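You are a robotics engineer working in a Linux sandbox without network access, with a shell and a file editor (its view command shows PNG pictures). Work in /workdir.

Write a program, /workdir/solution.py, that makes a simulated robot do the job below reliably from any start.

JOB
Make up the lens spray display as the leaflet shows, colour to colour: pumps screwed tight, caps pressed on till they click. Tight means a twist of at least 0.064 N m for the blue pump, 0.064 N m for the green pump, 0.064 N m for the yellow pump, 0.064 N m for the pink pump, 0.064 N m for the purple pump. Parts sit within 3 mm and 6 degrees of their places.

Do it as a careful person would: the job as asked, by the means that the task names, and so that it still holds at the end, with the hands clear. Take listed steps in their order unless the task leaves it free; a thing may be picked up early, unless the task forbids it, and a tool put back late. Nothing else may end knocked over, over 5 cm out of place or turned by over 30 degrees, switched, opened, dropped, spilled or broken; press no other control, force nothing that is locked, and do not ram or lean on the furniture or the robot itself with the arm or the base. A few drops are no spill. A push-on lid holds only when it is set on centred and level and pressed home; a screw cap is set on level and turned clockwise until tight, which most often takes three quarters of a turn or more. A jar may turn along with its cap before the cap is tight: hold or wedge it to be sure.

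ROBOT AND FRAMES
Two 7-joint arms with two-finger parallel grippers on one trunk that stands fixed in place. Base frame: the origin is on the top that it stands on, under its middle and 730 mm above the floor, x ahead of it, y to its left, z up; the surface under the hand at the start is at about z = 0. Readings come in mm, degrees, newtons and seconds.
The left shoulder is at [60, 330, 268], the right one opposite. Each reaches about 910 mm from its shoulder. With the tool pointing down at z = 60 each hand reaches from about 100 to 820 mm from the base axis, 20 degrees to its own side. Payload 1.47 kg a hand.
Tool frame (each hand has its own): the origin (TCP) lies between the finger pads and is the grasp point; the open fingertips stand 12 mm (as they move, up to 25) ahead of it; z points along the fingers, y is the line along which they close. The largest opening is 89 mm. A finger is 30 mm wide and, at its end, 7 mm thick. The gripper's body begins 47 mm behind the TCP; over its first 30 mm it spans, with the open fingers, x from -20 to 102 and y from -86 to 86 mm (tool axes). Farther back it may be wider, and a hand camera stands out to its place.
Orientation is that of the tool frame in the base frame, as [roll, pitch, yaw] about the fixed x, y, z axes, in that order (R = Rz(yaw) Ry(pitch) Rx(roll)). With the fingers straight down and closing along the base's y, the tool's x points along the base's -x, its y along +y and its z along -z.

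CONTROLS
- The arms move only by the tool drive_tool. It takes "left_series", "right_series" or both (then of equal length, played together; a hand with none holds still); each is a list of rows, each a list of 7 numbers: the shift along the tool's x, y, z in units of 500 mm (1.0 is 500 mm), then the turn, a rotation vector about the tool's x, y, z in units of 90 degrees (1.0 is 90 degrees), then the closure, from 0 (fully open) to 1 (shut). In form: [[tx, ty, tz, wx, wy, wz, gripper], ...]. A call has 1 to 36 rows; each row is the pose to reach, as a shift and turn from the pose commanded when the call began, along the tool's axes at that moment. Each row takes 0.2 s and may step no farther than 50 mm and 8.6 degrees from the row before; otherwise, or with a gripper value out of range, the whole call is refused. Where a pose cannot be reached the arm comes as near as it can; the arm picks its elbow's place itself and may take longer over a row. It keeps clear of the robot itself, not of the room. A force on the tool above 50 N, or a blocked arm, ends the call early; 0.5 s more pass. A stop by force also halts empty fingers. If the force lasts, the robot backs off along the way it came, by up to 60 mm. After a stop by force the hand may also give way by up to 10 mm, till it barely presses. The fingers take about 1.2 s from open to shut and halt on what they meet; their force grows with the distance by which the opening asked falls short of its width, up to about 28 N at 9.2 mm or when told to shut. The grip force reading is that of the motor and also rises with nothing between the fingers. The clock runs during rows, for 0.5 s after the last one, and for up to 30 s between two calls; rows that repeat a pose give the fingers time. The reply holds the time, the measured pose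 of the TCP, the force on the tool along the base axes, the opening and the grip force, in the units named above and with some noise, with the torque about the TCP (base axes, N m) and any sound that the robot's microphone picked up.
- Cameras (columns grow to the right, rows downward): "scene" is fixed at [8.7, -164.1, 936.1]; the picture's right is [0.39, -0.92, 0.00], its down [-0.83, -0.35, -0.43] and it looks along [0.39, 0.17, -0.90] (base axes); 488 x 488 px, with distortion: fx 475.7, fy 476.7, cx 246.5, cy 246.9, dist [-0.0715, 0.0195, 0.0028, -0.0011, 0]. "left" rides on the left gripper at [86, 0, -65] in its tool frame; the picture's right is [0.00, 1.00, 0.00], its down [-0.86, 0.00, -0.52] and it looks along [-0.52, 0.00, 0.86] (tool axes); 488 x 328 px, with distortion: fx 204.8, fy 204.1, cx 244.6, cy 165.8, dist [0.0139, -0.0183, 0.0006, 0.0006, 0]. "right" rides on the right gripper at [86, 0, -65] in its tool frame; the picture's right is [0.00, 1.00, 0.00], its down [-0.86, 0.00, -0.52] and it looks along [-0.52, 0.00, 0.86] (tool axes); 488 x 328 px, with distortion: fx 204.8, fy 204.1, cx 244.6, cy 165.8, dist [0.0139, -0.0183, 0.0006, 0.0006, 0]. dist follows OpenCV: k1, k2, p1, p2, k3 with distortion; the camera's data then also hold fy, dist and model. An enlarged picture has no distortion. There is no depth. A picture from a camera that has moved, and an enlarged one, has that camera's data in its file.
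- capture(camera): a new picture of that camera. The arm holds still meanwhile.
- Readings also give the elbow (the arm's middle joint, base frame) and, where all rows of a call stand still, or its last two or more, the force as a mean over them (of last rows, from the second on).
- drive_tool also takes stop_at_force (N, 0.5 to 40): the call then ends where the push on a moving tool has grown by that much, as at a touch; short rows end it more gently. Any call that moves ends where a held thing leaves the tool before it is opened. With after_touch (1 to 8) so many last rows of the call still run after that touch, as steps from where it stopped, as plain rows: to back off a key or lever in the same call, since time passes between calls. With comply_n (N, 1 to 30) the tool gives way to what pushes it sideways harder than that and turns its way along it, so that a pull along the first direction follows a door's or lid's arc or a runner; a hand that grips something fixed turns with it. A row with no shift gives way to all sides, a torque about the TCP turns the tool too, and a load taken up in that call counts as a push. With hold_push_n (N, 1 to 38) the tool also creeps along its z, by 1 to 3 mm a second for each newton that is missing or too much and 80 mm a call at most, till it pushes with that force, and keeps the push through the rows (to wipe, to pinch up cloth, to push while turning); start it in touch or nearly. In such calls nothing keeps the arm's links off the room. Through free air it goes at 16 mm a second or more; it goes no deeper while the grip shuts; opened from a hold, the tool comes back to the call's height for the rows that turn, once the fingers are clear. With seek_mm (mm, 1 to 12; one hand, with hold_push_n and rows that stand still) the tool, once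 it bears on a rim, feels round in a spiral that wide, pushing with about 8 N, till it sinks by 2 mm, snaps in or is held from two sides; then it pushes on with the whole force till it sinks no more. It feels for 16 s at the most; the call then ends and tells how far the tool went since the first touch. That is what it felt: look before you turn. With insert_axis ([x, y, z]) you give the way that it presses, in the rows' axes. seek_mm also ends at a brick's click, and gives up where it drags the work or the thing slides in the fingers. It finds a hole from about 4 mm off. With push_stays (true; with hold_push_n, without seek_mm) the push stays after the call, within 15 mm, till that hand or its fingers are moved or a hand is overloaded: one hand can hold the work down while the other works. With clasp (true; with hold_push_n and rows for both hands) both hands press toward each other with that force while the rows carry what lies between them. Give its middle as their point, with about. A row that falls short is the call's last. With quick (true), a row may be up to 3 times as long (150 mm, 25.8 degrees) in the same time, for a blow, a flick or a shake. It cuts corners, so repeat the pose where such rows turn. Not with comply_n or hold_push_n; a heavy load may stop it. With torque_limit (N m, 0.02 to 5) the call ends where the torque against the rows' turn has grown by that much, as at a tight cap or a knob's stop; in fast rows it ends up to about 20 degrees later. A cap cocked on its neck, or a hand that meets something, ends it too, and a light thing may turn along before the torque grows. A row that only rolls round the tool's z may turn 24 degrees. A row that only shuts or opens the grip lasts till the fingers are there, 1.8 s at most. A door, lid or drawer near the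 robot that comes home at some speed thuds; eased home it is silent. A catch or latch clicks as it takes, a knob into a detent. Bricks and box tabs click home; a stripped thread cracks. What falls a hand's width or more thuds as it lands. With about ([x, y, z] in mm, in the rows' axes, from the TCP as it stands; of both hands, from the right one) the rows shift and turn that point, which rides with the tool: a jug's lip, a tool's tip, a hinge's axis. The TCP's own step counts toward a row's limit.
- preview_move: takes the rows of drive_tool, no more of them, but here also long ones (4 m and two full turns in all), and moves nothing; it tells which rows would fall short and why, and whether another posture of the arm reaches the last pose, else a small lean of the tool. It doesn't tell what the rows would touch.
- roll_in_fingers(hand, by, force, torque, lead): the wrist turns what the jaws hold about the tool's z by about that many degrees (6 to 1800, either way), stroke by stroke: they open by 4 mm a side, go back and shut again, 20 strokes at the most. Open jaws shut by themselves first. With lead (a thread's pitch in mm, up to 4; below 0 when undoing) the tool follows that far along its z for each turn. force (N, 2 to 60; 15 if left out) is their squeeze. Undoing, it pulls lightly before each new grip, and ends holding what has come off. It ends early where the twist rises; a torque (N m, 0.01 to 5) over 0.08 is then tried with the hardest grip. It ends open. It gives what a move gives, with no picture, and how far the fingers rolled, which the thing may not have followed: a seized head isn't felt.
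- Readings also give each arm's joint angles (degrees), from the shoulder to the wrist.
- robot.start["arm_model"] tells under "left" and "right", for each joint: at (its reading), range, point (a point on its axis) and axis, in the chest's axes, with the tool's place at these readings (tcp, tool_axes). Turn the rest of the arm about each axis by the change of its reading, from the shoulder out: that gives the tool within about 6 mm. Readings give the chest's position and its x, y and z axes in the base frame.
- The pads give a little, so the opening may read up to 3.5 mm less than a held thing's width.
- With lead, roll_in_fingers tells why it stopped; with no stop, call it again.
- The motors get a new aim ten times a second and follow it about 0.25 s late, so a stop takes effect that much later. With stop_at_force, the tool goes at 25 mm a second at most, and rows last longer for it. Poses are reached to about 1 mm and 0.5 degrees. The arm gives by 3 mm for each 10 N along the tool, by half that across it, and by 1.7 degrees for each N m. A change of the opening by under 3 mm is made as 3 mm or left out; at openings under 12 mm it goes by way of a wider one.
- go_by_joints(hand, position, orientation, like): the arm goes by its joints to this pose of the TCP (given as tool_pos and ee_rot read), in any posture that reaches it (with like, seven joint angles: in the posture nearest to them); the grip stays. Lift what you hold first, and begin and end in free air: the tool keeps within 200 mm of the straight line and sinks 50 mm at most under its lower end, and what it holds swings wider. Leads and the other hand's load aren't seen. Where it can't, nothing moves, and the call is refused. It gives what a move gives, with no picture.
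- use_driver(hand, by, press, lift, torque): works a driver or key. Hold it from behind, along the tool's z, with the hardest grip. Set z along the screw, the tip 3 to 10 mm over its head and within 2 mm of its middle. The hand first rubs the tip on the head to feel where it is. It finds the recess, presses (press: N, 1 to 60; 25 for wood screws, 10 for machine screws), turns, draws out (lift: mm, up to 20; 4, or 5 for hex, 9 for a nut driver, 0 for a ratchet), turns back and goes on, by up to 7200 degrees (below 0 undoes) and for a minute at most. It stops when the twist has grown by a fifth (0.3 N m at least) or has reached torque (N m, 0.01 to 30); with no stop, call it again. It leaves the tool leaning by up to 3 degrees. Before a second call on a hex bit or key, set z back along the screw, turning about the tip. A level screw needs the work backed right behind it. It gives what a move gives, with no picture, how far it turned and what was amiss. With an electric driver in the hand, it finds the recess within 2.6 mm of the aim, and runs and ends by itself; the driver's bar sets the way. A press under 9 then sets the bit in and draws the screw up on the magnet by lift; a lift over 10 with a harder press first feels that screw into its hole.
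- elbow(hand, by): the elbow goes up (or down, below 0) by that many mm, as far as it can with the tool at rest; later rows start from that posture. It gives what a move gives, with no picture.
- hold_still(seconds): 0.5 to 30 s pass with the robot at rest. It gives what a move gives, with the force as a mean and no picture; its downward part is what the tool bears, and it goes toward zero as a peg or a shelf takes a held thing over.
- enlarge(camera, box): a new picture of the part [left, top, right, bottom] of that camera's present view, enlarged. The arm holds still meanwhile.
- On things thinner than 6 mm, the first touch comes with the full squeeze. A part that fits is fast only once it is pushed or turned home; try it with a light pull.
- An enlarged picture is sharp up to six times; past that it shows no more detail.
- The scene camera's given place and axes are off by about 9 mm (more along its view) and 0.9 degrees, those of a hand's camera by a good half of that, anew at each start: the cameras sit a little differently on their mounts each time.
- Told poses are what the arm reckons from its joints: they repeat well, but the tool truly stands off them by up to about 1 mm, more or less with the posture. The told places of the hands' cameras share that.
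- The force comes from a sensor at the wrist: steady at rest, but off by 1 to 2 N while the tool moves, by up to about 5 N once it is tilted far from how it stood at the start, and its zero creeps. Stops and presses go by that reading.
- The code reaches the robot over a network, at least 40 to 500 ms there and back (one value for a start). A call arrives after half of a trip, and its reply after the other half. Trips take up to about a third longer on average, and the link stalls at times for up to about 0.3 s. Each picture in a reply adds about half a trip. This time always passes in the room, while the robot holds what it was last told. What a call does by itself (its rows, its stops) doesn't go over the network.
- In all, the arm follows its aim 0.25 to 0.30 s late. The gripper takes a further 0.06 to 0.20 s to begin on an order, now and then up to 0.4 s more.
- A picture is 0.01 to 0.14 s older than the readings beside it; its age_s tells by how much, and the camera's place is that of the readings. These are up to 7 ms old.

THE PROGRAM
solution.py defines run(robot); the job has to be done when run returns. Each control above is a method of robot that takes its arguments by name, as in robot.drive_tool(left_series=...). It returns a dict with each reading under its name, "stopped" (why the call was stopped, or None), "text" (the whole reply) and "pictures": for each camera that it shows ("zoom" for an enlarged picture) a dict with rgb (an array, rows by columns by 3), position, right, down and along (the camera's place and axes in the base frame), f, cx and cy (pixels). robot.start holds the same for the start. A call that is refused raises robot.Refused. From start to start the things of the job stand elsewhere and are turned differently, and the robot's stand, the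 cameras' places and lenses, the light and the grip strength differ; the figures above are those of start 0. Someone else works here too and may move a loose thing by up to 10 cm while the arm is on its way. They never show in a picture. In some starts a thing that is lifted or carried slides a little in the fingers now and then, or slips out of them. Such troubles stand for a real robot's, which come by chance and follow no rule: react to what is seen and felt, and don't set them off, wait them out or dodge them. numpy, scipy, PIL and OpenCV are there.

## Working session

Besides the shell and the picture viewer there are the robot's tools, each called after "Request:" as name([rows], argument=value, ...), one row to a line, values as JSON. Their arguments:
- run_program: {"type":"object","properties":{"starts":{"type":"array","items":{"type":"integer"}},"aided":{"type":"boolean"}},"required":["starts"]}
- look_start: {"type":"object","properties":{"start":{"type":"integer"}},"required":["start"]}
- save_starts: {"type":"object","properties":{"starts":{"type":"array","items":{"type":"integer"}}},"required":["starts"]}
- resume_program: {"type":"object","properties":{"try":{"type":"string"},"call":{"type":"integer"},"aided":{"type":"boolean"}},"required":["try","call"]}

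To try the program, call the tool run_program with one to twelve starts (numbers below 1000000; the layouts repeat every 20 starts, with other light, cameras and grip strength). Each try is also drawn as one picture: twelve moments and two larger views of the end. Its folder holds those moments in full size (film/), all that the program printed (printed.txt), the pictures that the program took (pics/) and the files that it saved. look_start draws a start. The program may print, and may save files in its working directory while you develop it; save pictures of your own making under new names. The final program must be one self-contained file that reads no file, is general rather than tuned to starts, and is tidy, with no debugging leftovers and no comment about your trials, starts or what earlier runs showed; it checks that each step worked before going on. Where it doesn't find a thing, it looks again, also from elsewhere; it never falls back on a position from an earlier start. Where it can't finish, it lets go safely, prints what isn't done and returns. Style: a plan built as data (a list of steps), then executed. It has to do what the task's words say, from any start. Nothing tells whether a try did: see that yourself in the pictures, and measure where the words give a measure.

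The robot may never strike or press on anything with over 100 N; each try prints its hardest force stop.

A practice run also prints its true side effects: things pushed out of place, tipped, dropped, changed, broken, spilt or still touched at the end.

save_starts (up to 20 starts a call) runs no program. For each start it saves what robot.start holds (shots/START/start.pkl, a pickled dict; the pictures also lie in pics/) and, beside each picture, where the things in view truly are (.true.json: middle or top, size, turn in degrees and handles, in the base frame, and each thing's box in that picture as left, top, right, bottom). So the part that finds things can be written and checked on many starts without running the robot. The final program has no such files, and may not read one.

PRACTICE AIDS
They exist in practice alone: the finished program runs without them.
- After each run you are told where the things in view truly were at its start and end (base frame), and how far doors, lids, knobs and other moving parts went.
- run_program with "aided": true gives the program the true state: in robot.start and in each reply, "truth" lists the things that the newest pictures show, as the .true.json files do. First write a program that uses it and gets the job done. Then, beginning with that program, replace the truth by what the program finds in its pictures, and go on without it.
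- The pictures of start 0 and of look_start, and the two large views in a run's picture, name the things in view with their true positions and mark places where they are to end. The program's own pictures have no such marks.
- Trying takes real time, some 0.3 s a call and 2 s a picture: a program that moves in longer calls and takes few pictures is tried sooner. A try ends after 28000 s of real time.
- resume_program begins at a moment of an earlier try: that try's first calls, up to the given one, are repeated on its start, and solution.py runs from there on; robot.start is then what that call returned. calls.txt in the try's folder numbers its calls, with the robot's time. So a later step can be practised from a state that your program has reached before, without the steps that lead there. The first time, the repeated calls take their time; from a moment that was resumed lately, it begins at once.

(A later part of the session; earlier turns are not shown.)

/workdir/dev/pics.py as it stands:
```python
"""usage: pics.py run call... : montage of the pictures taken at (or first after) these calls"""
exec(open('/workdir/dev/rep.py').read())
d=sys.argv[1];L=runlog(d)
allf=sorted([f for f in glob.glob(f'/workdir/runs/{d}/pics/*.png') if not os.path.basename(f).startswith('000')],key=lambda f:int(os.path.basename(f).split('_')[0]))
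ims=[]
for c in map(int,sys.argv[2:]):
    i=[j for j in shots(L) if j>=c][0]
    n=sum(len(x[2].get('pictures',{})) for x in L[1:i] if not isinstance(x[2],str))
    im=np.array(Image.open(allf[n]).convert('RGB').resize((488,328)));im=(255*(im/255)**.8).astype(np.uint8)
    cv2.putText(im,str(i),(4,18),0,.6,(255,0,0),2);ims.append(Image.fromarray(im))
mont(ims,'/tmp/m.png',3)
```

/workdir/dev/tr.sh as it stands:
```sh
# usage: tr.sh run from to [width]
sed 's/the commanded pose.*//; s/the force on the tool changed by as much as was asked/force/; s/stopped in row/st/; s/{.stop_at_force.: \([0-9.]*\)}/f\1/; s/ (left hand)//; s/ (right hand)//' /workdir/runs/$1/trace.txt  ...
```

Request:
run_program(starts=[121,104,105,106,107,109,110,112,113,114,141,118])

```text
start 121: the program ran to its end; ended at 1041 s after 520 calls; force stops 0; side effects: none; picture: runs/039_start121/film.png
truly, at the start (base frame, mm): counter block middle [380.0, 20.0, 14.0], turned -90.0 degrees; blue bottle middle [191.0, 122.0, 39.0], turned -5.0 degrees; green bottle middle [530.0, 355.0, 39.0], turned -2.0 degrees; yellow bottle middle [462.0, 190.0, 39.0], turned 77.0 degrees; pink bottle middle [304.0, 272.0, 39.0], turned -84.0 degrees; purple bottle middle [129.0, 251.0, 39.0], turned 7.0 degrees; header card middle [363.0, -199.0, 83.0], turned -1.0 degrees; blue pump middle [421.0, 277.0, 12.0], turned -13.0 degrees; blue cap middle [189.0, 42.0, 12.0], turned -174.0 degrees; green pump middle [474.0, -274.0, 12.0], turned 160.0 degrees; green cap middle [458.0, -37.0, 12.0], turned 167.0 degrees; yellow pump middle [457.0, -93.0, 12.0], turned 63.0 degrees; yellow cap middle [379.0, -136.0, 12.0], turned -88.0 degrees; pink pump middle [283.0, -49.0,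 12.0], turned -96.0 degrees; pink cap middle [306.0, 111.0, 12.0], turned -148.0 degrees; purple pump middle [252.0, -131.0, 12.0], turned 161.0 degrees
truly, at the end (base frame, mm): counter block middle [376.0, 14.0, 14.0], turned -92.0 degrees; blue bottle middle [368.0, 115.0, 47.0], turned -91.0 degrees; green bottle middle [366.0, 65.0, 47.0], turned -91.0 degrees; yellow bottle middle [364.0, 15.0, 47.0], turned -91.0 degrees; pink bottle middle [362.0, -35.0, 47.0], turned -91.0 degrees; purple bottle middle [360.0, -86.0, 47.0], turned 178.0 degrees; header card middle [403.0, 14.0, 88.0], turned 88.0 degrees; blue pump middle [368.0, 115.0, 67.0], turned 89.0 degrees; blue cap middle [368.0, 115.0, 102.0], turned -147.0 degrees; green pump middle [366.0, 65.0, 67.0], turned 165.0 degrees; green cap middle [366.0, 65.0, 102.0], turned -141.0 degrees; yellow pump middle [364.0, 15.0, 67.0], turned 23.0 degrees; yellow cap middle [364.0, 15.0, 102.0], turned -169.0 degrees; pink pump middle [362.0, -35.0, 67.0], turned 119.0 degrees; pink cap middle [362.0, -35.0, 102.0], turned -10.0 degrees; purple pump middle [360.0, -86.0, 67.0], turned 28.0 degrees
 303  605.0 slide [48.   0.1]
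 442  877.4 slide [-49.   -1.1]
 462  917.0 !! slot card (card) : stopped in row 4 (right hand): the held thing left the tool; the commanded p
 463  918.1 search ['card']
 516 1028.3   top 0.94 0.17 None
The display is made up.
calls 520 t 1040.7 cpu 86 seeks 2

start 104: the program ran to its end; ended at 959 s after 509 calls; force stops 0; side effects: none; picture: runs/039_start104/film.png
truly, at the start (base frame, mm): counter block middle [330.0, 20.0, 14.0], turned -90.0 degrees; blue bottle middle [465.0, 310.0, 39.0], turned -60.0 degrees; green bottle middle [229.0, 186.0, 39.0], turned 128.0 degrees; yellow bottle middle [225.0, 315.0, 39.0], turned -72.0 degrees; pink bottle middle [395.0, 315.0, 39.0], turned 44.0 degrees; purple bottle middle [35.0, 213.0, 39.0], turned -88.0 degrees; header card middle [355.0, -241.0, 83.0], turned 31.0 degrees; blue pump middle [329.0, 219.0, 11.0], turned 113.0 degrees; green pump middle [425.0, -111.0, 12.0], turned 146.0 degrees; green cap middle [400.0, -11.0, 12.0], turned 70.0 degrees; yellow pump middle [467.0, 220.0, 12.0], turned -97.0 degrees; yellow cap middle [179.0, -162.0, 12.0], turned -48.0 degrees; pink pump middle [386.0, 232.0, 11.0], turned -9.0 degrees; pink cap middle [239.0, 54.0, 12.0], turned -45.0 degrees; purple pump middle [499.0, 44.0, 12.0], turned 90.0 degrees; purple cap middle [76.0, -48.0, 12.0], turned -162.0 degrees
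truly, at the end (base frame, mm): counter block middle [327.0, 24.0, 14.0], turned -90.0 degrees; blue bottle middle [315.0, 125.0, 47.0], turned -179.0 degrees; green bottle middle [315.0, 74.0, 47.0], turned 91.0 degrees; yellow bottle middle [315.0, 24.0, 47.0], turned -179.0 degrees; pink bottle middle [316.0, -26.0, 47.0], turned -89.0 degrees; purple bottle middle [316.0, -76.0, 47.0], turned 91.0 degrees; header card middle [353.0, 25.0, 88.0], turned 90.0 degrees; blue pump middle [315.0, 125.0, 67.0], turned -59.0 degrees; blue cap middle [315.0, 125.0, 102.0], turned 83.0 degrees; green pump middle [315.0, 74.0, 67.0], turned -179.0 degrees; green cap middle [315.0, 74.0, 102.0], turned 45.0 degrees; yellow pump middle [315.0, 24.0, 67.0], turned 168.0 degrees; yellow cap middle [315.0, 24.0, 102.0], turned 109.0 degrees; pink pump middle [316.0, -26.0, 67.0], turned 31.0 degrees; pink cap middle [316.0, -26.0, 102.0], turned -152.0 degrees; purple pump middle [316.0, -76.0, 67.0], turned -131.0 degrees
 218  420.1 !! fit pump (pink pump) : the fingers did not shut on the pink pump as they should
 219  421.6 search ['pink pump']
 228  433.4   watch pink pump 0.65 6 [  0.  -49.9   0.1  46.7   0.   -0. ]  
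 228  433.4 slide [ 16. -20.]
 325  614.8 slide [ -9.1 -64. ]
 465  883.2 slide [-9.9 83.5]
The display is made up.
calls 509 t 959.1 cpu 87 seeks 1

start 105: the program ran to its end; ended at 1052 s after 469 calls; force stops 0; side effects: none; picture: runs/039_start105/film.png
truly, at the start (base frame, mm): counter block middle [380.0, 20.0, 14.0], turned -90.0 degrees; blue bottle middle [399.0, 271.0, 39.0], turned 64.0 degrees; green bottle middle [323.0, 291.0, 39.0], turned 85.0 degrees; yellow bottle middle [296.0, 82.0, 39.0], turned -170.0 degrees; pink bottle middle [260.0, 280.0, 39.0], turned -81.0 degrees; purple bottle middle [480.0, 207.0, 39.0], turned -59.0 degrees; header card middle [343.0, -235.0, 83.0], turned -31.0 degrees; blue pump middle [468.0, 12.0, 12.0], turned -88.0 degrees; blue cap middle [189.0, 48.0, 12.0], turned 18.0 degrees; green pump middle [258.0, -11.0, 12.0], turned -36.0 degrees; green cap middle [189.0, -86.0, 12.0], turned -73.0 degrees; yellow pump middle [492.0, 280.0, 12.0], turned -158.0 degrees; yellow cap middle [165.0, 100.0, 12.0], turned 13.0 degrees; pink pump middle [371.0, 212.0, 12.0], turned -20.0 degrees; pink cap middle [448.0, 131.0, 12.0], turned 65.0 degrees; purple pump middle [269.0, 158.0, 12.0], turned 138.0 degrees
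truly, at the end (base frame, mm): counter block middle [379.0, 20.0, 14.0], turned -90.0 degrees; blue bottle middle [368.0, 120.0, 47.0], turned -89.0 degrees; green bottle middle [368.0, 70.0, 47.0], turned 0.0 degrees; yellow bottle middle [367.0, 20.0, 47.0], turned 90.0 degrees; pink bottle middle [367.0, -30.0, 47.0], turned -90.0 degrees; purple bottle middle [366.0, -80.0, 47.0], turned -180.0 degrees; header card middle [407.0, 20.0, 88.0], turned -90.0 degrees; blue pump middle [368.0, 120.0, 67.0], turned 90.0 degrees; blue cap middle [368.0, 120.0, 102.0], turned 146.0 degrees; green pump middle [368.0, 70.0, 67.0], turned -179.0 degrees; green cap middle [368.0, 70.0, 102.0], turned -115.0 degrees; yellow pump middle [367.0, 20.0, 67.0], turned -135.0 degrees; yellow cap middle [367.0, 20.0, 102.0], turned 27.0 degrees; pink pump middle [367.0, -30.0, 67.0], turned -149.0 degrees; pink cap middle [367.0, -30.0, 102.0], turned 84.0 degrees; purple pump middle [366.0, -80.0, 67.0], turned 150.0 degrees
 293  663.9 slide [48.   0.1]
 427  961.8 slide [-48.4   1. ]
 465 1037.3   top 0.93 0.14 None
The display is made up.
calls 469 t 1051.5 cpu 86 seeks 1

start 106: the program ran to its end; ended at 1156 s after 552 calls; force stops 0; side effects: none; picture: runs/039_start106/film.png
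truly, at the start (base frame, mm): counter block middle [287.0, 33.0, 14.0], turned -82.0 degrees; green bottle middle [165.0, 146.0, 39.0], turned -54.0 degrees; yellow bottle middle [392.0, 145.0, 39.0], turned -7.0 degrees; pink bottle middle [458.0, 324.0, 39.0], turned -140.0 degrees; purple bottle middle [233.0, 244.0, 39.0], turned 4.0 degrees; header card middle [315.0, -243.0, 83.0], turned 2.0 degrees; blue pump middle [494.0, 201.0, 12.0], turned 97.0 degrees; blue cap middle [384.0, 90.0, 12.0], turned 137.0 degrees; green pump middle [497.0, 114.0, 11.0], turned -20.0 degrees; green cap middle [178.0, -63.0, 12.0], turned 90.0 degrees; yellow pump middle [177.0, 67.0, 12.0], turned -130.0 degrees; yellow cap middle [440.0, -176.0, 12.0], turned -112.0 degrees; pink pump middle [417.0, 213.0, 12.0], turned 24.0 degrees; purple pump middle [464.0, -138.0, 11.0], turned -82.0 degrees; purple cap middle [404.0, 320.0, 12.0], turned 76.0 degrees; pump holder middle [455.0, 20.0, 28.0], turned -90.0 degrees
truly, at the end (base frame, mm): counter block middle [287.0, 32.0, 14.0], turned -82.0 degrees; blue bottle middle [261.0, 130.0, 47.0], turned -172.0 degrees; green bottle middle [268.0, 80.0, 47.0], turned 99.0 degrees; yellow bottle middle [275.0, 31.0, 47.0], turned -82.0 degrees; pink bottle middle [282.0, -19.0, 47.0], turned 99.0 degrees; purple bottle middle [289.0, -68.0, 47.0], turned -81.0 degrees; header card middle [320.0, -244.0, 92.0], turned -178.0 degrees; blue pump middle [261.0, 130.0, 67.0], turned -166.0 degrees; blue cap middle [261.0, 130.0, 102.0], turned 119.0 degrees; green pump middle [268.0, 80.0, 67.0], turned 54.0 degrees; green cap middle [268.0, 80.0, 102.0], turned 97.0 degrees; yellow pump middle [275.0, 31.0, 67.0], turned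 53.0 degrees; yellow cap middle [275.0, 31.0, 102.0], turned 8.0 degrees; pink pump middle [282.0, -19.0, 67.0], turned -126.0 degrees; pink cap middle [282.0, -19.0, 102.0], turned 126.0 degrees; purple pump middle [289.0, -68.0, 67.0], turned -6.0 degrees
 255  535.6 slide [-32.    0.1]
 326  684.6 laid aside purple pump
 452  944.1 slide [31.6  1.3]
 472  985.4 !! slot card (card) : stopped in row 4 (right hand): the held thing left the tool; the commanded p
 473  986.8 search ['card']
 499 1047.4 !! slot card (card) : the card does not come down on the block
Not done: slot card (card), since the card does not come down on the block.
Not done: right card, since the card is not in the slot.
calls 552 t 1155.4 cpu 90 seeks 3

start 107: the program ran to its end; ended at 908 s after 457 calls; force stops 0; side effects: none; picture: runs/039_start107/film.png
truly, at the start (base frame, mm): counter block middle [348.0, -13.0, 14.0], turned -99.0 degrees; blue bottle middle [327.0, 263.0, 39.0], turned 31.0 degrees; green bottle middle [247.0, 228.0, 39.0], turned 174.0 degrees; yellow bottle middle [254.0, 113.0, 39.0], turned 8.0 degrees; pink bottle middle [525.0, 270.0, 39.0], turned 47.0 degrees; purple bottle middle [444.0, 312.0, 39.0], turned -160.0 degrees; header card middle [355.0, -193.0, 83.0], turned 2.0 degrees; blue pump middle [352.0, -284.0, 12.0], turned -172.0 degrees; blue cap middle [510.0, -158.0, 12.0], turned 151.0 degrees; green pump middle [454.0, 49.0, 12.0], turned -117.0 degrees; green cap middle [171.0, -116.0, 12.0], turned -96.0 degrees; yellow pump middle [227.0, -63.0, 12.0], turned 17.0 degrees; yellow cap middle [133.0, 136.0, 12.0], turned -140.0 degrees; pink pump middle [568.0, -168.0, 12.0], turned -93.0 degrees; pink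 cap middle [186.0, 123.0, 12.0], turned 52.0 degrees; purple pump middle [401.0, 194.0, 12.0], turned 164.0 degrees
truly, at the end (base frame, mm): counter block middle [347.0, -14.0, 14.0], turned -98.0 degrees; blue bottle middle [349.0, 87.0, 47.0], turned -97.0 degrees; green bottle middle [342.0, 38.0, 47.0], turned 82.0 degrees; yellow bottle middle [335.0, -12.0, 47.0], turned -97.0 degrees; pink bottle middle [328.0, -62.0, 47.0], turned -9.0 degrees; purple bottle middle [321.0, -111.0, 47.0], turned 83.0 degrees; header card middle [372.0, -16.0, 88.0], turned 82.0 degrees; blue pump middle [349.0, 87.0, 67.0], turned -39.0 degrees; blue cap middle [349.0, 87.0, 102.0], turned 103.0 degrees; green pump middle [342.0, 38.0, 67.0], turned -56.0 degrees; green cap middle [342.0, 38.0, 102.0], turned -147.0 degrees; yellow pump middle [335.0, -12.0, 67.0], turned 143.0 degrees; yellow cap middle [335.0, -12.0, 102.0], turned -52.0 degrees; pink pump middle [328.0, -62.0, 67.0], turned -144.0 degrees; pink cap middle [328.0, -62.0, 102.0], turned 162.0 degrees; purple pump middle [321.0, -111.0, 67.0], turned 22.0 degrees
 453  896.1   top 0.93 1.22 None
The display is made up.
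calls 457 t 907.5 cpu 80 seeks 2

start 109: the program ran to its end; ended at 1006 s after 518 calls; force stops 0; side effects: none; picture: runs/039_start109/film.png
truly, at the start (base frame, mm): counter block middle [337.0, 64.0, 14.0], turned -85.0 degrees; blue bottle middle [249.0, 211.0, 39.0], turned 134.0 degrees; green bottle middle [89.0, 241.0, 39.0], turned 87.0 degrees; yellow bottle middle [237.0, -37.0, 39.0], turned 15.0 degrees; pink bottle middle [174.0, 172.0, 39.0], turned 127.0 degrees; purple bottle middle [368.0, 244.0, 39.0], turned -120.0 degrees; header card middle [426.0, -215.0, 83.0], turned -3.0 degrees; blue pump middle [492.0, -147.0, 12.0], turned -26.0 degrees; blue cap middle [264.0, -199.0, 12.0], turned 173.0 degrees; green pump middle [495.0, 122.0, 12.0], turned 81.0 degrees; green cap middle [214.0, -158.0, 12.0], turned -55.0 degrees; yellow pump middle [423.0, -144.0, 12.0], turned -152.0 degrees; yellow cap middle [233.0, 60.0, 12.0], turned -104.0 degrees; pink pump middle [448.0, 242.0, 12.0], turned -88.0 degrees; pink cap middle [358.0, -111.0, 12.0], turned 15.0 degrees; purple pump middle [127.0, -29.0, 12.0], turned -21.0 degrees
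truly, at the end (base frame, mm): counter block middle [336.0, 64.0, 14.0], turned -85.0 degrees; blue bottle middle [317.0, 163.0, 47.0], turned 6.0 degrees; green bottle middle [321.0, 112.0, 47.0], turned 95.0 degrees; yellow bottle middle [325.0, 63.0, 47.0], turned -85.0 degrees; pink bottle middle [329.0, 13.0, 47.0], turned 96.0 degrees; purple bottle middle [332.0, -36.0, 47.0], turned 95.0 degrees; header card middle [364.0, 68.0, 88.0], turned -85.0 degrees; blue pump middle [317.0, 163.0, 67.0], turned -160.0 degrees; blue cap middle [317.0, 163.0, 102.0], turned 121.0 degrees; green pump middle [321.0, 112.0, 67.0], turned -175.0 degrees; green cap middle [321.0, 112.0, 102.0], turned 43.0 degrees; yellow pump middle [325.0, 63.0, 67.0], turned 154.0 degrees; yellow cap middle [325.0, 63.0, 102.0], turned -43.0 degrees; pink pump middle [329.0, 13.0, 67.0], turned -143.0 degrees; pink cap middle [329.0, 13.0, 102.0], turned 50.0 degrees; purple pump middle [332.0, -36.0, 67.0], turned -41.0 degrees
 137  256.9 !! fit pump (blue pump) : the hand did not get down to the blue pump
 138  258.6 search ['blue pump']
 322  629.8 slide [-24. -20.]
 383  745.3 !! press cap (blue cap) : the fingers did not shut on the blue cap as they should
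 384  746.8 search ['blue cap']
 395  763.5   watch blue cap 0.48 6 [-57.6 -38.1   0.    0.    0.   40.7]  
The display is made up.
calls 518 t 1006.1 cpu 79 seeks 3

start 110: the program ran to its end; ended at 1031 s after 459 calls; force stops 0; side effects: none; picture: runs/039_start110/film.png
truly, at the start (base frame, mm): counter block middle [360.0, -66.0, 14.0], turned -89.0 degrees; blue bottle middle [321.0, 156.0, 39.0], turned 178.0 degrees; green bottle middle [267.0, 115.0, 39.0], turned -92.0 degrees; yellow bottle middle [395.0, 149.0, 39.0], turned 6.0 degrees; pink bottle middle [276.0, 24.0, 39.0], turned -165.0 degrees; header card middle [379.0, -350.0, 83.0], turned 1.0 degrees; blue pump middle [446.0, -123.0, 12.0], turned 85.0 degrees; blue cap middle [232.0, -232.0, 12.0], turned 72.0 degrees; green pump middle [386.0, -258.0, 12.0], turned -178.0 degrees; green cap middle [287.0, -68.0, 12.0], turned 99.0 degrees; yellow pump middle [445.0, 19.0, 12.0], turned 71.0 degrees; pink pump middle [450.0, 119.0, 12.0], turned 95.0 degrees; pink cap middle [160.0, 9.0, 12.0], turned 127.0 degrees; purple pump middle [523.0, -311.0, 12.0], turned 89.0 degrees; purple cap middle [193.0, 225.0, 12.0], turned -158.0 degrees; pump holder middle [505.0, -80.0, 28.0], turned -90.0 degrees
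truly, at the end (base frame, mm): counter block middle [360.0, -66.0, 14.0], turned -90.0 degrees; blue bottle middle [348.0, 34.0, 47.0], turned 91.0 degrees; green bottle middle [348.0, -16.0, 47.0], turned -88.0 degrees; yellow bottle middle [349.0, -66.0, 47.0], turned -179.0 degrees; pink bottle middle [349.0, -115.0, 47.0], turned 90.0 degrees; purple bottle middle [349.0, -165.0, 47.0], turned 91.0 degrees; header card middle [387.0, -64.0, 88.0], turned 91.0 degrees; blue pump middle [348.0, 34.0, 67.0], turned -119.0 degrees; blue cap middle [348.0, 34.0, 102.0], turned 51.0 degrees; green pump middle [348.0, -16.0, 67.0], turned -164.0 degrees; green cap middle [348.0, -16.0, 102.0], turned -150.0 degrees; yellow pump middle [349.0, -66.0, 67.0], turned 152.0 degrees; yellow cap middle [349.0, -66.0, 102.0], turned 134.0 degrees; pink pump middle [349.0, -115.0, 67.0], turned -1.0 degrees; pink cap middle [349.0, -115.0, 102.0], turned 59.0 degrees; purple pump middle [349.0, -165.0, 67.0], turned 90.0 degrees
 455 1014.1   top 0.92 0.14 None
The display is made up.
calls 459 t 1030.3 cpu 85 seeks 0

start 112: the program ran to its end; ended at 1133 s after 503 calls; force stops 0; side effects: none; picture: runs/039_start112/film.png
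truly, at the start (base frame, mm): counter block middle [413.0, -85.0, 14.0], turned -89.0 degrees; blue bottle middle [384.0, 135.0, 39.0], turned 97.0 degrees; green bottle middle [302.0, 109.0, 39.0], turned 82.0 degrees; yellow bottle middle [476.0, 235.0, 39.0], turned -10.0 degrees; pink bottle middle [323.0, 34.0, 39.0], turned -87.0 degrees; purple bottle middle [193.0, 215.0, 39.0], turned -27.0 degrees; header card middle [272.0, -308.0, 83.0], turned -3.0 degrees; blue pump middle [511.0, -280.0, 12.0], turned 162.0 degrees; blue cap middle [159.0, -140.0, 12.0], turned 162.0 degrees; green pump middle [555.0, 77.0, 12.0], turned -123.0 degrees; green cap middle [478.0, 154.0, 12.0], turned -14.0 degrees; yellow pump middle [294.0, -152.0, 12.0], turned -125.0 degrees; yellow cap middle [223.0, 64.0, 12.0], turned 129.0 degrees; pink cap middle [238.0, -56.0, 12.0], turned -131.0 degrees; purple pump middle [176.0, 38.0, 12.0], turned 114.0 degrees; purple cap middle [232.0, 163.0, 12.0], turned 92.0 degrees
truly, at the end (base frame, mm): counter block middle [413.0, -85.0, 14.0], turned -90.0 degrees; blue bottle middle [400.0, 14.0, 47.0], turned 1.0 degrees; green bottle middle [400.0, -36.0, 47.0], turned 91.0 degrees; yellow bottle middle [400.0, -85.0, 47.0], turned 0.0 degrees; pink bottle middle [401.0, -135.0, 47.0], turned -180.0 degrees; purple bottle middle [401.0, -185.0, 47.0], turned -179.0 degrees; header card middle [440.0, -85.0, 88.0], turned -90.0 degrees; blue pump middle [400.0, 14.0, 67.0], turned -159.0 degrees; blue cap middle [400.0, 14.0, 102.0], turned -30.0 degrees; green pump middle [400.0, -36.0, 67.0], turned -164.0 degrees; green cap middle [400.0, -36.0, 102.0], turned -82.0 degrees; yellow pump middle [400.0, -85.0, 67.0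], turned -179.0 degrees; yellow cap middle [400.0, -85.0, 102.0], turned 58.0 degrees; pink pump middle [401.0, -135.0, 67.0], turned 165.0 degrees; pink cap middle [401.0, -135.0, 102.0], turned 76.0 degrees; purple pump middle [401.0, -185.0, 67.0], turned -74.0 degrees
 274  601.5 laid aside green pump
 317  708.8 slide [ -23.7 -140.1]
 453 1022.5 slide [ 20.9 139.7]
 499 1117.7   top 0.93 0.03 None
The display is made up.
calls 503 t 1132.7 cpu 105 seeks 2

start 113: the program ran to its end; ended at 842 s after 447 calls; force stops 0; side effects: none; picture: runs/039_start113/film.png
truly, at the start (base frame, mm): counter block middle [403.0, 15.0, 14.0], turned -93.0 degrees; blue bottle middle [324.0, 267.0, 39.0], turned 134.0 degrees; green bottle middle [502.0, 200.0, 39.0], turned -10.0 degrees; yellow bottle middle [167.0, 160.0, 39.0], turned 122.0 degrees; pink bottle middle [267.0, 261.0, 39.0], turned 161.0 degrees; purple bottle middle [498.0, 300.0, 39.0], turned -147.0 degrees; header card middle [396.0, -205.0, 83.0], turned -18.0 degrees; blue pump middle [316.0, -51.0, 12.0], turned -104.0 degrees; blue cap middle [294.0, 55.0, 12.0], turned 161.0 degrees; green pump middle [425.0, 217.0, 12.0], turned 109.0 degrees; green cap middle [240.0, -221.0, 12.0], turned 130.0 degrees; yellow pump middle [189.0, 52.0, 12.0], turned -40.0 degrees; yellow cap middle [262.0, 5.0, 12.0], turned 71.0 degrees; pink pump middle [339.0, 207.0, 12.0], turned -51.0 degrees; pink cap middle [233.0, -115.0, 12.0], turned 152.0 degrees; purple pump middle [143.0, -83.0, 12.0], turned 15.0 degrees
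truly, at the end (base frame, mm): counter block middle [402.0, 15.0, 14.0], turned -94.0 degrees; blue bottle middle [397.0, 115.0, 47.0], turned -2.0 degrees; green bottle middle [394.0, 65.0, 47.0], turned 177.0 degrees; yellow bottle middle [391.0, 16.0, 47.0], turned -93.0 degrees; pink bottle middle [387.0, -34.0, 47.0], turned 88.0 degrees; purple bottle middle [384.0, -84.0, 47.0], turned 87.0 degrees; header card middle [430.0, 13.0, 88.0], turned -94.0 degrees; blue pump middle [397.0, 115.0, 67.0], turned 88.0 degrees; blue cap middle [397.0, 115.0, 102.0], turned 80.0 degrees; green pump middle [394.0, 65.0, 67.0], turned -137.0 degrees; green cap middle [394.0, 65.0, 102.0], turned 120.0 degrees; yellow pump middle [391.0, 16.0, 67.0], turned -140.0 degrees; yellow cap middle [391.0, 16.0, 102.0], turned -9.0 degrees; pink pump middle [387.0, -34.0, 67.0], turned -153.0 degrees; pink cap middle [387.0, -34.0, 102.0], turned -78.0 degrees; purple pump middle [384.0, -84.0, 67.0], turned -49.0 degrees
 443  830.0   top 0.94 0.26 None
The display is made up.
calls 447 t 842.0 cpu 85 seeks 0

start 114: the program ran to its end; ended at 903 s after 492 calls; force stops 0; side effects: none; picture: runs/039_start114/film.png
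truly, at the start (base frame, mm): counter block middle [395.0, -73.0, 14.0], turned -91.0 degrees; blue bottle middle [264.0, 138.0, 39.0], turned 72.0 degrees; green bottle middle [329.0, 149.0, 39.0], turned 38.0 degrees; yellow bottle middle [201.0, 142.0, 39.0], turned -149.0 degrees; pink bottle middle [214.0, 213.0, 39.0], turned -72.0 degrees; purple bottle middle [270.0, -167.0, 39.0], turned -73.0 degrees; header card middle [334.0, -247.0, 83.0], turned 4.0 degrees; blue pump middle [257.0, -4.0, 12.0], turned 12.0 degrees; blue cap middle [296.0, 199.0, 12.0], turned 48.0 degrees; green pump middle [488.0, 120.0, 12.0], turned 45.0 degrees; green cap middle [424.0, 155.0, 12.0], turned 164.0 degrees; yellow pump middle [491.0, -292.0, 12.0], turned 80.0 degrees; yellow cap middle [363.0, 89.0, 12.0], turned -74.0 degrees; pink pump middle [540.0, 52.0, 12.0], turned -82.0 degrees; pink cap middle [544.0, -269.0, 12.0], turned 67.0 degrees; purple pump middle [388.0, -369.0, 12.0], turned -28.0 degrees
truly, at the end (base frame, mm): counter block middle [395.0, -73.0, 14.0], turned -91.0 degrees; blue bottle middle [385.0, 27.0, 47.0], turned -91.0 degrees; green bottle middle [384.0, -23.0, 47.0], turned -91.0 degrees; yellow bottle middle [383.0, -73.0, 47.0], turned 179.0 degrees; pink bottle middle [382.0, -122.0, 47.0], turned -2.0 degrees; purple bottle middle [381.0, -172.0, 47.0], turned -91.0 degrees; header card middle [422.0, -72.0, 88.0], turned 89.0 degrees; blue pump middle [385.0, 27.0, 67.0], turned 133.0 degrees; blue cap middle [385.0, 27.0, 102.0], turned -44.0 degrees; green pump middle [384.0, -23.0, 67.0], turned 89.0 degrees; green cap middle [384.0, -23.0, 102.0], turned -125.0 degrees; yellow pump middle [383.0, -73.0, 67.0], turned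 149.0 degrees; yellow cap middle [383.0, -73.0, 102.0], turned -35.0 degrees; pink pump middle [382.0, -122.0, 67.0], turned 142.0 degrees; pink cap middle [382.0, -122.0, 102.0], turned 90.0 degrees; purple pump middle [381.0, -172.0, 67.0], turned 135.0 degrees
 301  551.9 slide [-16.1 -60. ]
 320  582.8 !! fit pump (pink pump) : the pink pump is not where it was
 446  821.2 slide [15.3 58.9]
 488  891.7   top 0.87 0.35 None
The display is made up.
calls 492 t 903.3 cpu 92 seeks 1

start 141: the program ran to its end; ended at 985 s after 508 calls; force stops 0; side effects: none; picture: runs/039_start141/film.png
truly, at the start (base frame, mm): counter block middle [380.0, 20.0, 14.0], turned -90.0 degrees; blue bottle middle [191.0, 122.0, 39.0], turned -5.0 degrees; green bottle middle [530.0, 355.0, 39.0], turned -2.0 degrees; yellow bottle middle [462.0, 190.0, 39.0], turned 77.0 degrees; pink bottle middle [304.0, 272.0, 39.0], turned -84.0 degrees; purple bottle middle [129.0, 251.0, 39.0], turned 7.0 degrees; header card middle [363.0, -199.0, 83.0], turned -1.0 degrees; blue pump middle [421.0, 277.0, 12.0], turned -13.0 degrees; blue cap middle [189.0, 42.0, 12.0], turned -174.0 degrees; green pump middle [474.0, -274.0, 12.0], turned 160.0 degrees; green cap middle [458.0, -37.0, 12.0], turned 167.0 degrees; yellow pump middle [457.0, -93.0, 12.0], turned 63.0 degrees; yellow cap middle [379.0, -136.0, 12.0], turned -88.0 degrees; pink pump middle [283.0, -49.0, 12.0], turned -96.0 degrees; pink cap middle [306.0, 111.0, 12.0], turned -148.0 degrees; purple pump middle [252.0, -131.0, 12.0], turned 161.0 degrees
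truly, at the end (base frame, mm): counter block middle [377.0, -19.0, 14.0], turned -88.0 degrees; blue bottle middle [362.0, 80.0, 47.0], turned -87.0 degrees; green bottle middle [363.0, 30.0, 47.0], turned 3.0 degrees; yellow bottle middle [365.0, -20.0, 47.0], turned -88.0 degrees; pink bottle middle [367.0, -70.0, 47.0], turned -177.0 degrees; purple bottle middle [369.0, -120.0, 47.0], turned -178.0 degrees; header card middle [405.0, -18.0, 88.0], turned -88.0 degrees; blue pump middle [362.0, 80.0, 67.0], turned 124.0 degrees; blue cap middle [362.0, 80.0, 102.0], turned 157.0 degrees; green pump middle [363.0, 30.0, 67.0], turned 170.0 degrees; green cap middle [363.0, 30.0, 102.0], turned 163.0 degrees; yellow pump middle [365.0, -20.0, 67.0], turned 153.0 degrees; yellow cap middle [381.0, -160.0, 12.0], turned -88.0 degrees; pink pump middle [367.0, -70.0, 67.0], turned 151.0 degrees; pink cap middle [367.0, -70.0, 102.0], turned -123.0 degrees; purple pump middle [369.0, -120.0, 67.0], turned 152.0 degrees
  71  136.1   watch block 0.09 3 [ 0. -0.  0.  0. -0.  0.] LOST 
  71  136.1 !! seat bottle (green bottle) : the block is not where it was
  71  136.1 unload green bottle
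  83  157.2   watch green bottle 0.82 2 [-17.2   0.5  14.    0.   90.   -0. ]  
  83  157.2 search ['block']
  94  167.3   watch block 0.75 6 [30.3  0.7  0.1 -0.   0.   2.9]  
Not done: press cap (yellow cap), since no hand can get at the yellow cap.
calls 508 t 984.8 cpu 107 seeks 2

start 118: the program ran to its end; ended at 917 s after 490 calls; force stops 0; side effects: none; picture: runs/039_start118/film.png
truly, at the start (base frame, mm): counter block middle [389.0, 43.0, 14.0], turned -75.0 degrees; blue bottle middle [537.0, 190.0, 39.0], turned -111.0 degrees; green bottle middle [168.0, 7.0, 39.0], turned 27.0 degrees; yellow bottle middle [284.0, 131.0, 39.0], turned -11.0 degrees; pink bottle middle [266.0, 268.0, 39.0], turned -6.0 degrees; purple bottle middle [456.0, 240.0, 39.0], turned 58.0 degrees; header card middle [285.0, -221.0, 83.0], turned -31.0 degrees; blue pump middle [524.0, 295.0, 12.0], turned -2.0 degrees; blue cap middle [256.0, 217.0, 12.0], turned 51.0 degrees; green pump middle [263.0, -22.0, 12.0], turned -170.0 degrees; green cap middle [488.0, 342.0, 12.0], turned -145.0 degrees; yellow pump middle [541.0, -78.0, 11.0], turned 3.0 degrees; yellow cap middle [382.0, 263.0, 12.0], turned 70.0 degrees; pink pump middle [505.0, 130.0, 49.0], turned -90.0 degrees; pink cap middle [208.0, 234.0, 12.0], turned 74.0 degrees; purple pump middle [461.0, -170.0, 12.0], turned -109.0 degrees
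truly, at the end (base frame, mm): counter block middle [389.0, 43.0, 14.0], turned -75.0 degrees; blue bottle middle [352.0, 137.0, 47.0], turned 106.0 degrees; green bottle middle [365.0, 88.0, 47.0], turned 15.0 degrees; yellow bottle middle [377.0, 40.0, 47.0], turned -74.0 degrees; pink bottle middle [390.0, -9.0, 47.0], turned -74.0 degrees; purple bottle middle [402.0, -57.0, 47.0], turned -75.0 degrees; header card middle [415.0, 50.0, 88.0], turned -75.0 degrees; blue pump middle [352.0, 137.0, 67.0], turned 75.0 degrees; blue cap middle [352.0, 137.0, 102.0], turned -129.0 degrees; green pump middle [365.0, 88.0, 67.0], turned 81.0 degrees; green cap middle [365.0, 88.0, 102.0], turned -179.0 degrees; yellow pump middle [377.0, 40.0, 67.0], turned -179.0 degrees; yellow cap middle [377.0, 40.0, 102.0], turned 45.0 degrees; pink pump middle [390.0, -9.0, 67.0], turned 7.0 degrees; pink cap middle [390.0, -9.0, 102.0], turned 142.0 degrees; purple pump middle [402.0, -57.0, 67.0], turned -169.0 degrees
 270  508.7 laid aside blue pump
 311  588.9 slide [-16.1  40. ]
 446  832.6 slide [ 15.6 -39.2]
 486  902.5   top 0.93 0.41 None
The display is made up.
calls 490 t 917.0 cpu 90 seeks 1
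```

```bash
cd /workdir && sh dev/tr.sh 039_start106 464 560 240 | head -120
```

```text
 464  964.3   refind holder 0.88 1 [ 0.8  0.  -0.  -0.   0.   0.1]  
 464  964.3 STEP slot card (card) 1
 464  964.3 TAKE card right lean 0 0 at [ 314.9 -244.6    3. ]
 469  976.3   refind card 0.82 2 [ 1.3 -0.2  0.   0.   0.   0.3]  
 470  982.1     r drive f5 [ 271.3 -245.9  146.9] w 27.20 F [-0.4 -0.7  0.1] M [0.1, -0.04, 0.01] []
 471  983.9   gripped 2.90 [-0.   0.   0.6  0.   0.   0. ]
 472  985.4     r drive {} [ 270.9 -245.3  247.6] w 0.00 F [-0.3 -0.1  0. ] M [0.02, -0.03, 0.0] ['st 4: the held thing left the tool; 
 472  985.4 !! slot card (card) : st 4: the held thing left the tool; 
 472  985.4 recover
 473  986.8 search ['card']
 483 1008.6 STEP slot card (card) 2
 483 1008.6 TAKE card right lean 0 0 at [ 314.  -244.5    3. ]
 488 1019.7   refind card 0.54 2 [ 2.3  0.3 -0.   0.   0.   0. ]  
 489 1025.5     r drive f5 [ 271.  -245.2  147.8] w 26.90 F [-0.1 -0.9  0.1] M [0.11, 0.01, 0.01] []
 490 1027.3   gripped 2.90 [ 0.3  0.  -0.3  0.   0.   0. ]
 497 1037.5   sight [-0.3 -0.2  0.2  0.2 -0.1  0.4]
 498 1043.0     r drive f4 [310.6  -9.7 197.6] w 2.90 F [-0.6 -0.8 -0.5] M [0.09, -0.07, 0.01] []
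 499 1047.4     r drive f10 [311.9 -10.  165.3] w 2.90 F [-0.2 -4.5  6. ] M [0.41, 0.08, 0.06] []
 499 1047.4 !! slot card (card) : the card does not come down on the block
 499 1047.4 recover
 500 1049.0 STEP slot card (card) 3
 504 1050.1   sight [-0.4 -0.1  0.4  0.2 -0.1  0.3]
 505 1055.5     r drive f4 [310.8  -9.5 197.2] w 2.90 F [-0.5 -0.8 -0.6] M [0.11, -0.06, 0.02] []
 506 1059.9     r drive f10 [311.2 -10.3 165. ] w 2.90 F [-0.5 -3.3  4.1] M [0.48, -0.01, 0.04] []
 506 1059.9 !! slot card (card) : the card does not come down on the block
 506 1059.9 recover
 507 1061.5 STEP slot card (card) 4
 511 1062.7   sight [-0.5 -0.5  0.2  0.2 -0.1  0.5]
 512 1068.2     r drive f4 [310.3 -10.  197.9] w 2.90 F [-0.4 -1.1 -0.6] M [0.14, -0.04, 0.01] []
 513 1072.6     r drive f10 [311.9 -10.4 165.3] w 3.20 F [-0.7 -3.9  5.1] M [0.49, 0.1, 0.1] []
 513 1072.6 !! slot card (card) : the card does not come down on the block
 513 1072.6 recover
 514 1074.2 STEP slot card (card) 5
 518 1075.3   sight [-0.5 -0.5  0.4  0.1 -0.1  0.3]
 519 1080.7     r drive f4 [311.1 -10.  197.4] w 2.90 F [-0.4 -1.1 -0.7] M [0.14, -0.04, 0.01] []
 520 1085.1     r drive f10 [311.7  -9.6 164.8] w 3.20 F [-0.4 -3.7  5. ] M [0.46, 0.11, 0.1] []
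 520 1085.1 !! slot card (card) : the card does not come down on the block
 520 1085.1 recover
 521 1086.7 STEP slot card (card) 6
 523 1087.8   refind block 0.45 1 [-0.6 -1.2  0.   0.  -0.   0.5]  
 523 1087.8   sight [ 0.1 -0.2  0.2  0.2 -0.1  0.3]
 524 1092.1     r drive f4 [309.7  -8.8 198.1] w 2.90 F [-0.6 -1.  -0.6] M [0.12, -0.07, 0.01] []
 525 1096.5     r drive f10 [310.9  -9.7 164.5] w 2.90 F [-0.3 -3.1  3.2] M [0.34, 0.07, 0.06] []
 525 1096.5 !! slot card (card) : the card does not come down on the block
 525 1096.5 recover
 526 1098.1 STEP slot card (card) 7
 528 1099.2   refind block 0.46 1 [-0.2  1.4 -0.   0.  -0.  -0.5]  
 528 1099.2   sight [ 0.2  0.1  0.   0.2 -0.2  0. ]
 529 1103.5     r drive f4 [310.8  -9.1 197.1] w 2.90 F [-0.7 -1.  -0.6] M [0.12, -0.1, 0.01] []
 530 1107.9     r drive f10 [311.3  -9.2 165. ] w 2.90 F [-0.6 -2.8  3.6] M [0.41, 0.02, 0.06] []
 530 1107.9 !! slot card (card) : the card does not come down on the block
 530 1107.9 recover
 531 1109.5 STEP slot card (card) 8
 535 1110.6   sight [-0.5 -0.5  0.5  0.2 -0.1  0.4]
 536 1116.2     r drive f4 [311.1 -10.4 197.3] w 2.90 F [-0.5 -0.5 -0.6] M [0.06, -0.06, 0.01] []
 537 1120.5     r drive f10 [311.1  -9.7 164.9] w 2.90 F [-0.7 -3.1  3.6] M [0.41, 0.03, 0.07] []
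 537 1120.5 !! slot card (card) : the card does not come down on the block
 537 1120.5 recover
 538 1122.2 STEP right card 1
 538 1122.2 !! right card : the card is not in the slot
 538 1122.2 recover
 538 1122.2 STEP right card 2
 538 1122.2 !! right card : the card is not in the slot
 538 1122.2 recover
 538 1122.2 STEP right card 3
 538 1122.2 !! right card : the card is not in the slot
 538 1122.2 recover
 538 1122.2 STEP right card 4
 538 1122.2 !! right card : the card is not in the slot
 538 1122.2 recover
 538 1122.2 STEP right card 5
 538 1122.2 !! right card : the card is not in the slot
 538 1122.2 recover
 538 1122.2 STEP right card 6
 538 1122.2 !! right card : the card is not in the slot
 538 1122.2 recover
 538 1122.2 STEP right card 7
 538 1122.2 !! right card : the card is not in the slot
 538 1122.2 recover
 538 1122.2 STEP right card 8
 538 1122.2 !! right card : the card is not in the slot
 538 1122.2 recover
 538 1122.2 STEP inspect 1
 543 1130.8   refind block 0.79 2 [ 0.5  0.4  0.   0.  -0.  -0.1]  
 543 1130.8   sight [ 0.   0.1  0.1  0.2 -0.  -0. ]
 543 1130.8   offset blue cap 0.65 -0.88 None None
 543 1130.8   offset green cap 0.66 -0.68 None None
 543 1130.8   offset yellow cap 0.60 -0.93 None None
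 543 1130.8   offset pink cap 0.64 -0.55 None None
 543 1130.8   offset purple cap 0.67 -0.70 None None
 543 1130.8 STEP withdraw 1
 544 1137.8 unload card
 547 1146.3     r drive f4 [ 361.1 -242.8  162.9] w 2.90 F [-0.5 -0.8 -0.7] M [0.12, -0.08, 0.01] []
 548 1148.9     r drive f2.5 [ 360.7 -243.   149.6] w 2.90 F [-0.8 -0.9  0. ] M [0.1, -0.09, 0.01] ["st 9: force; 
```

```bash
cd /workdir && python3 dev/pics.py 039_start106 467 468 476 480 486 490 495 502 506 2>&1 | tail -3; cp /tmp/m.png /tmp/m106.png
```

```text
(no output)
```

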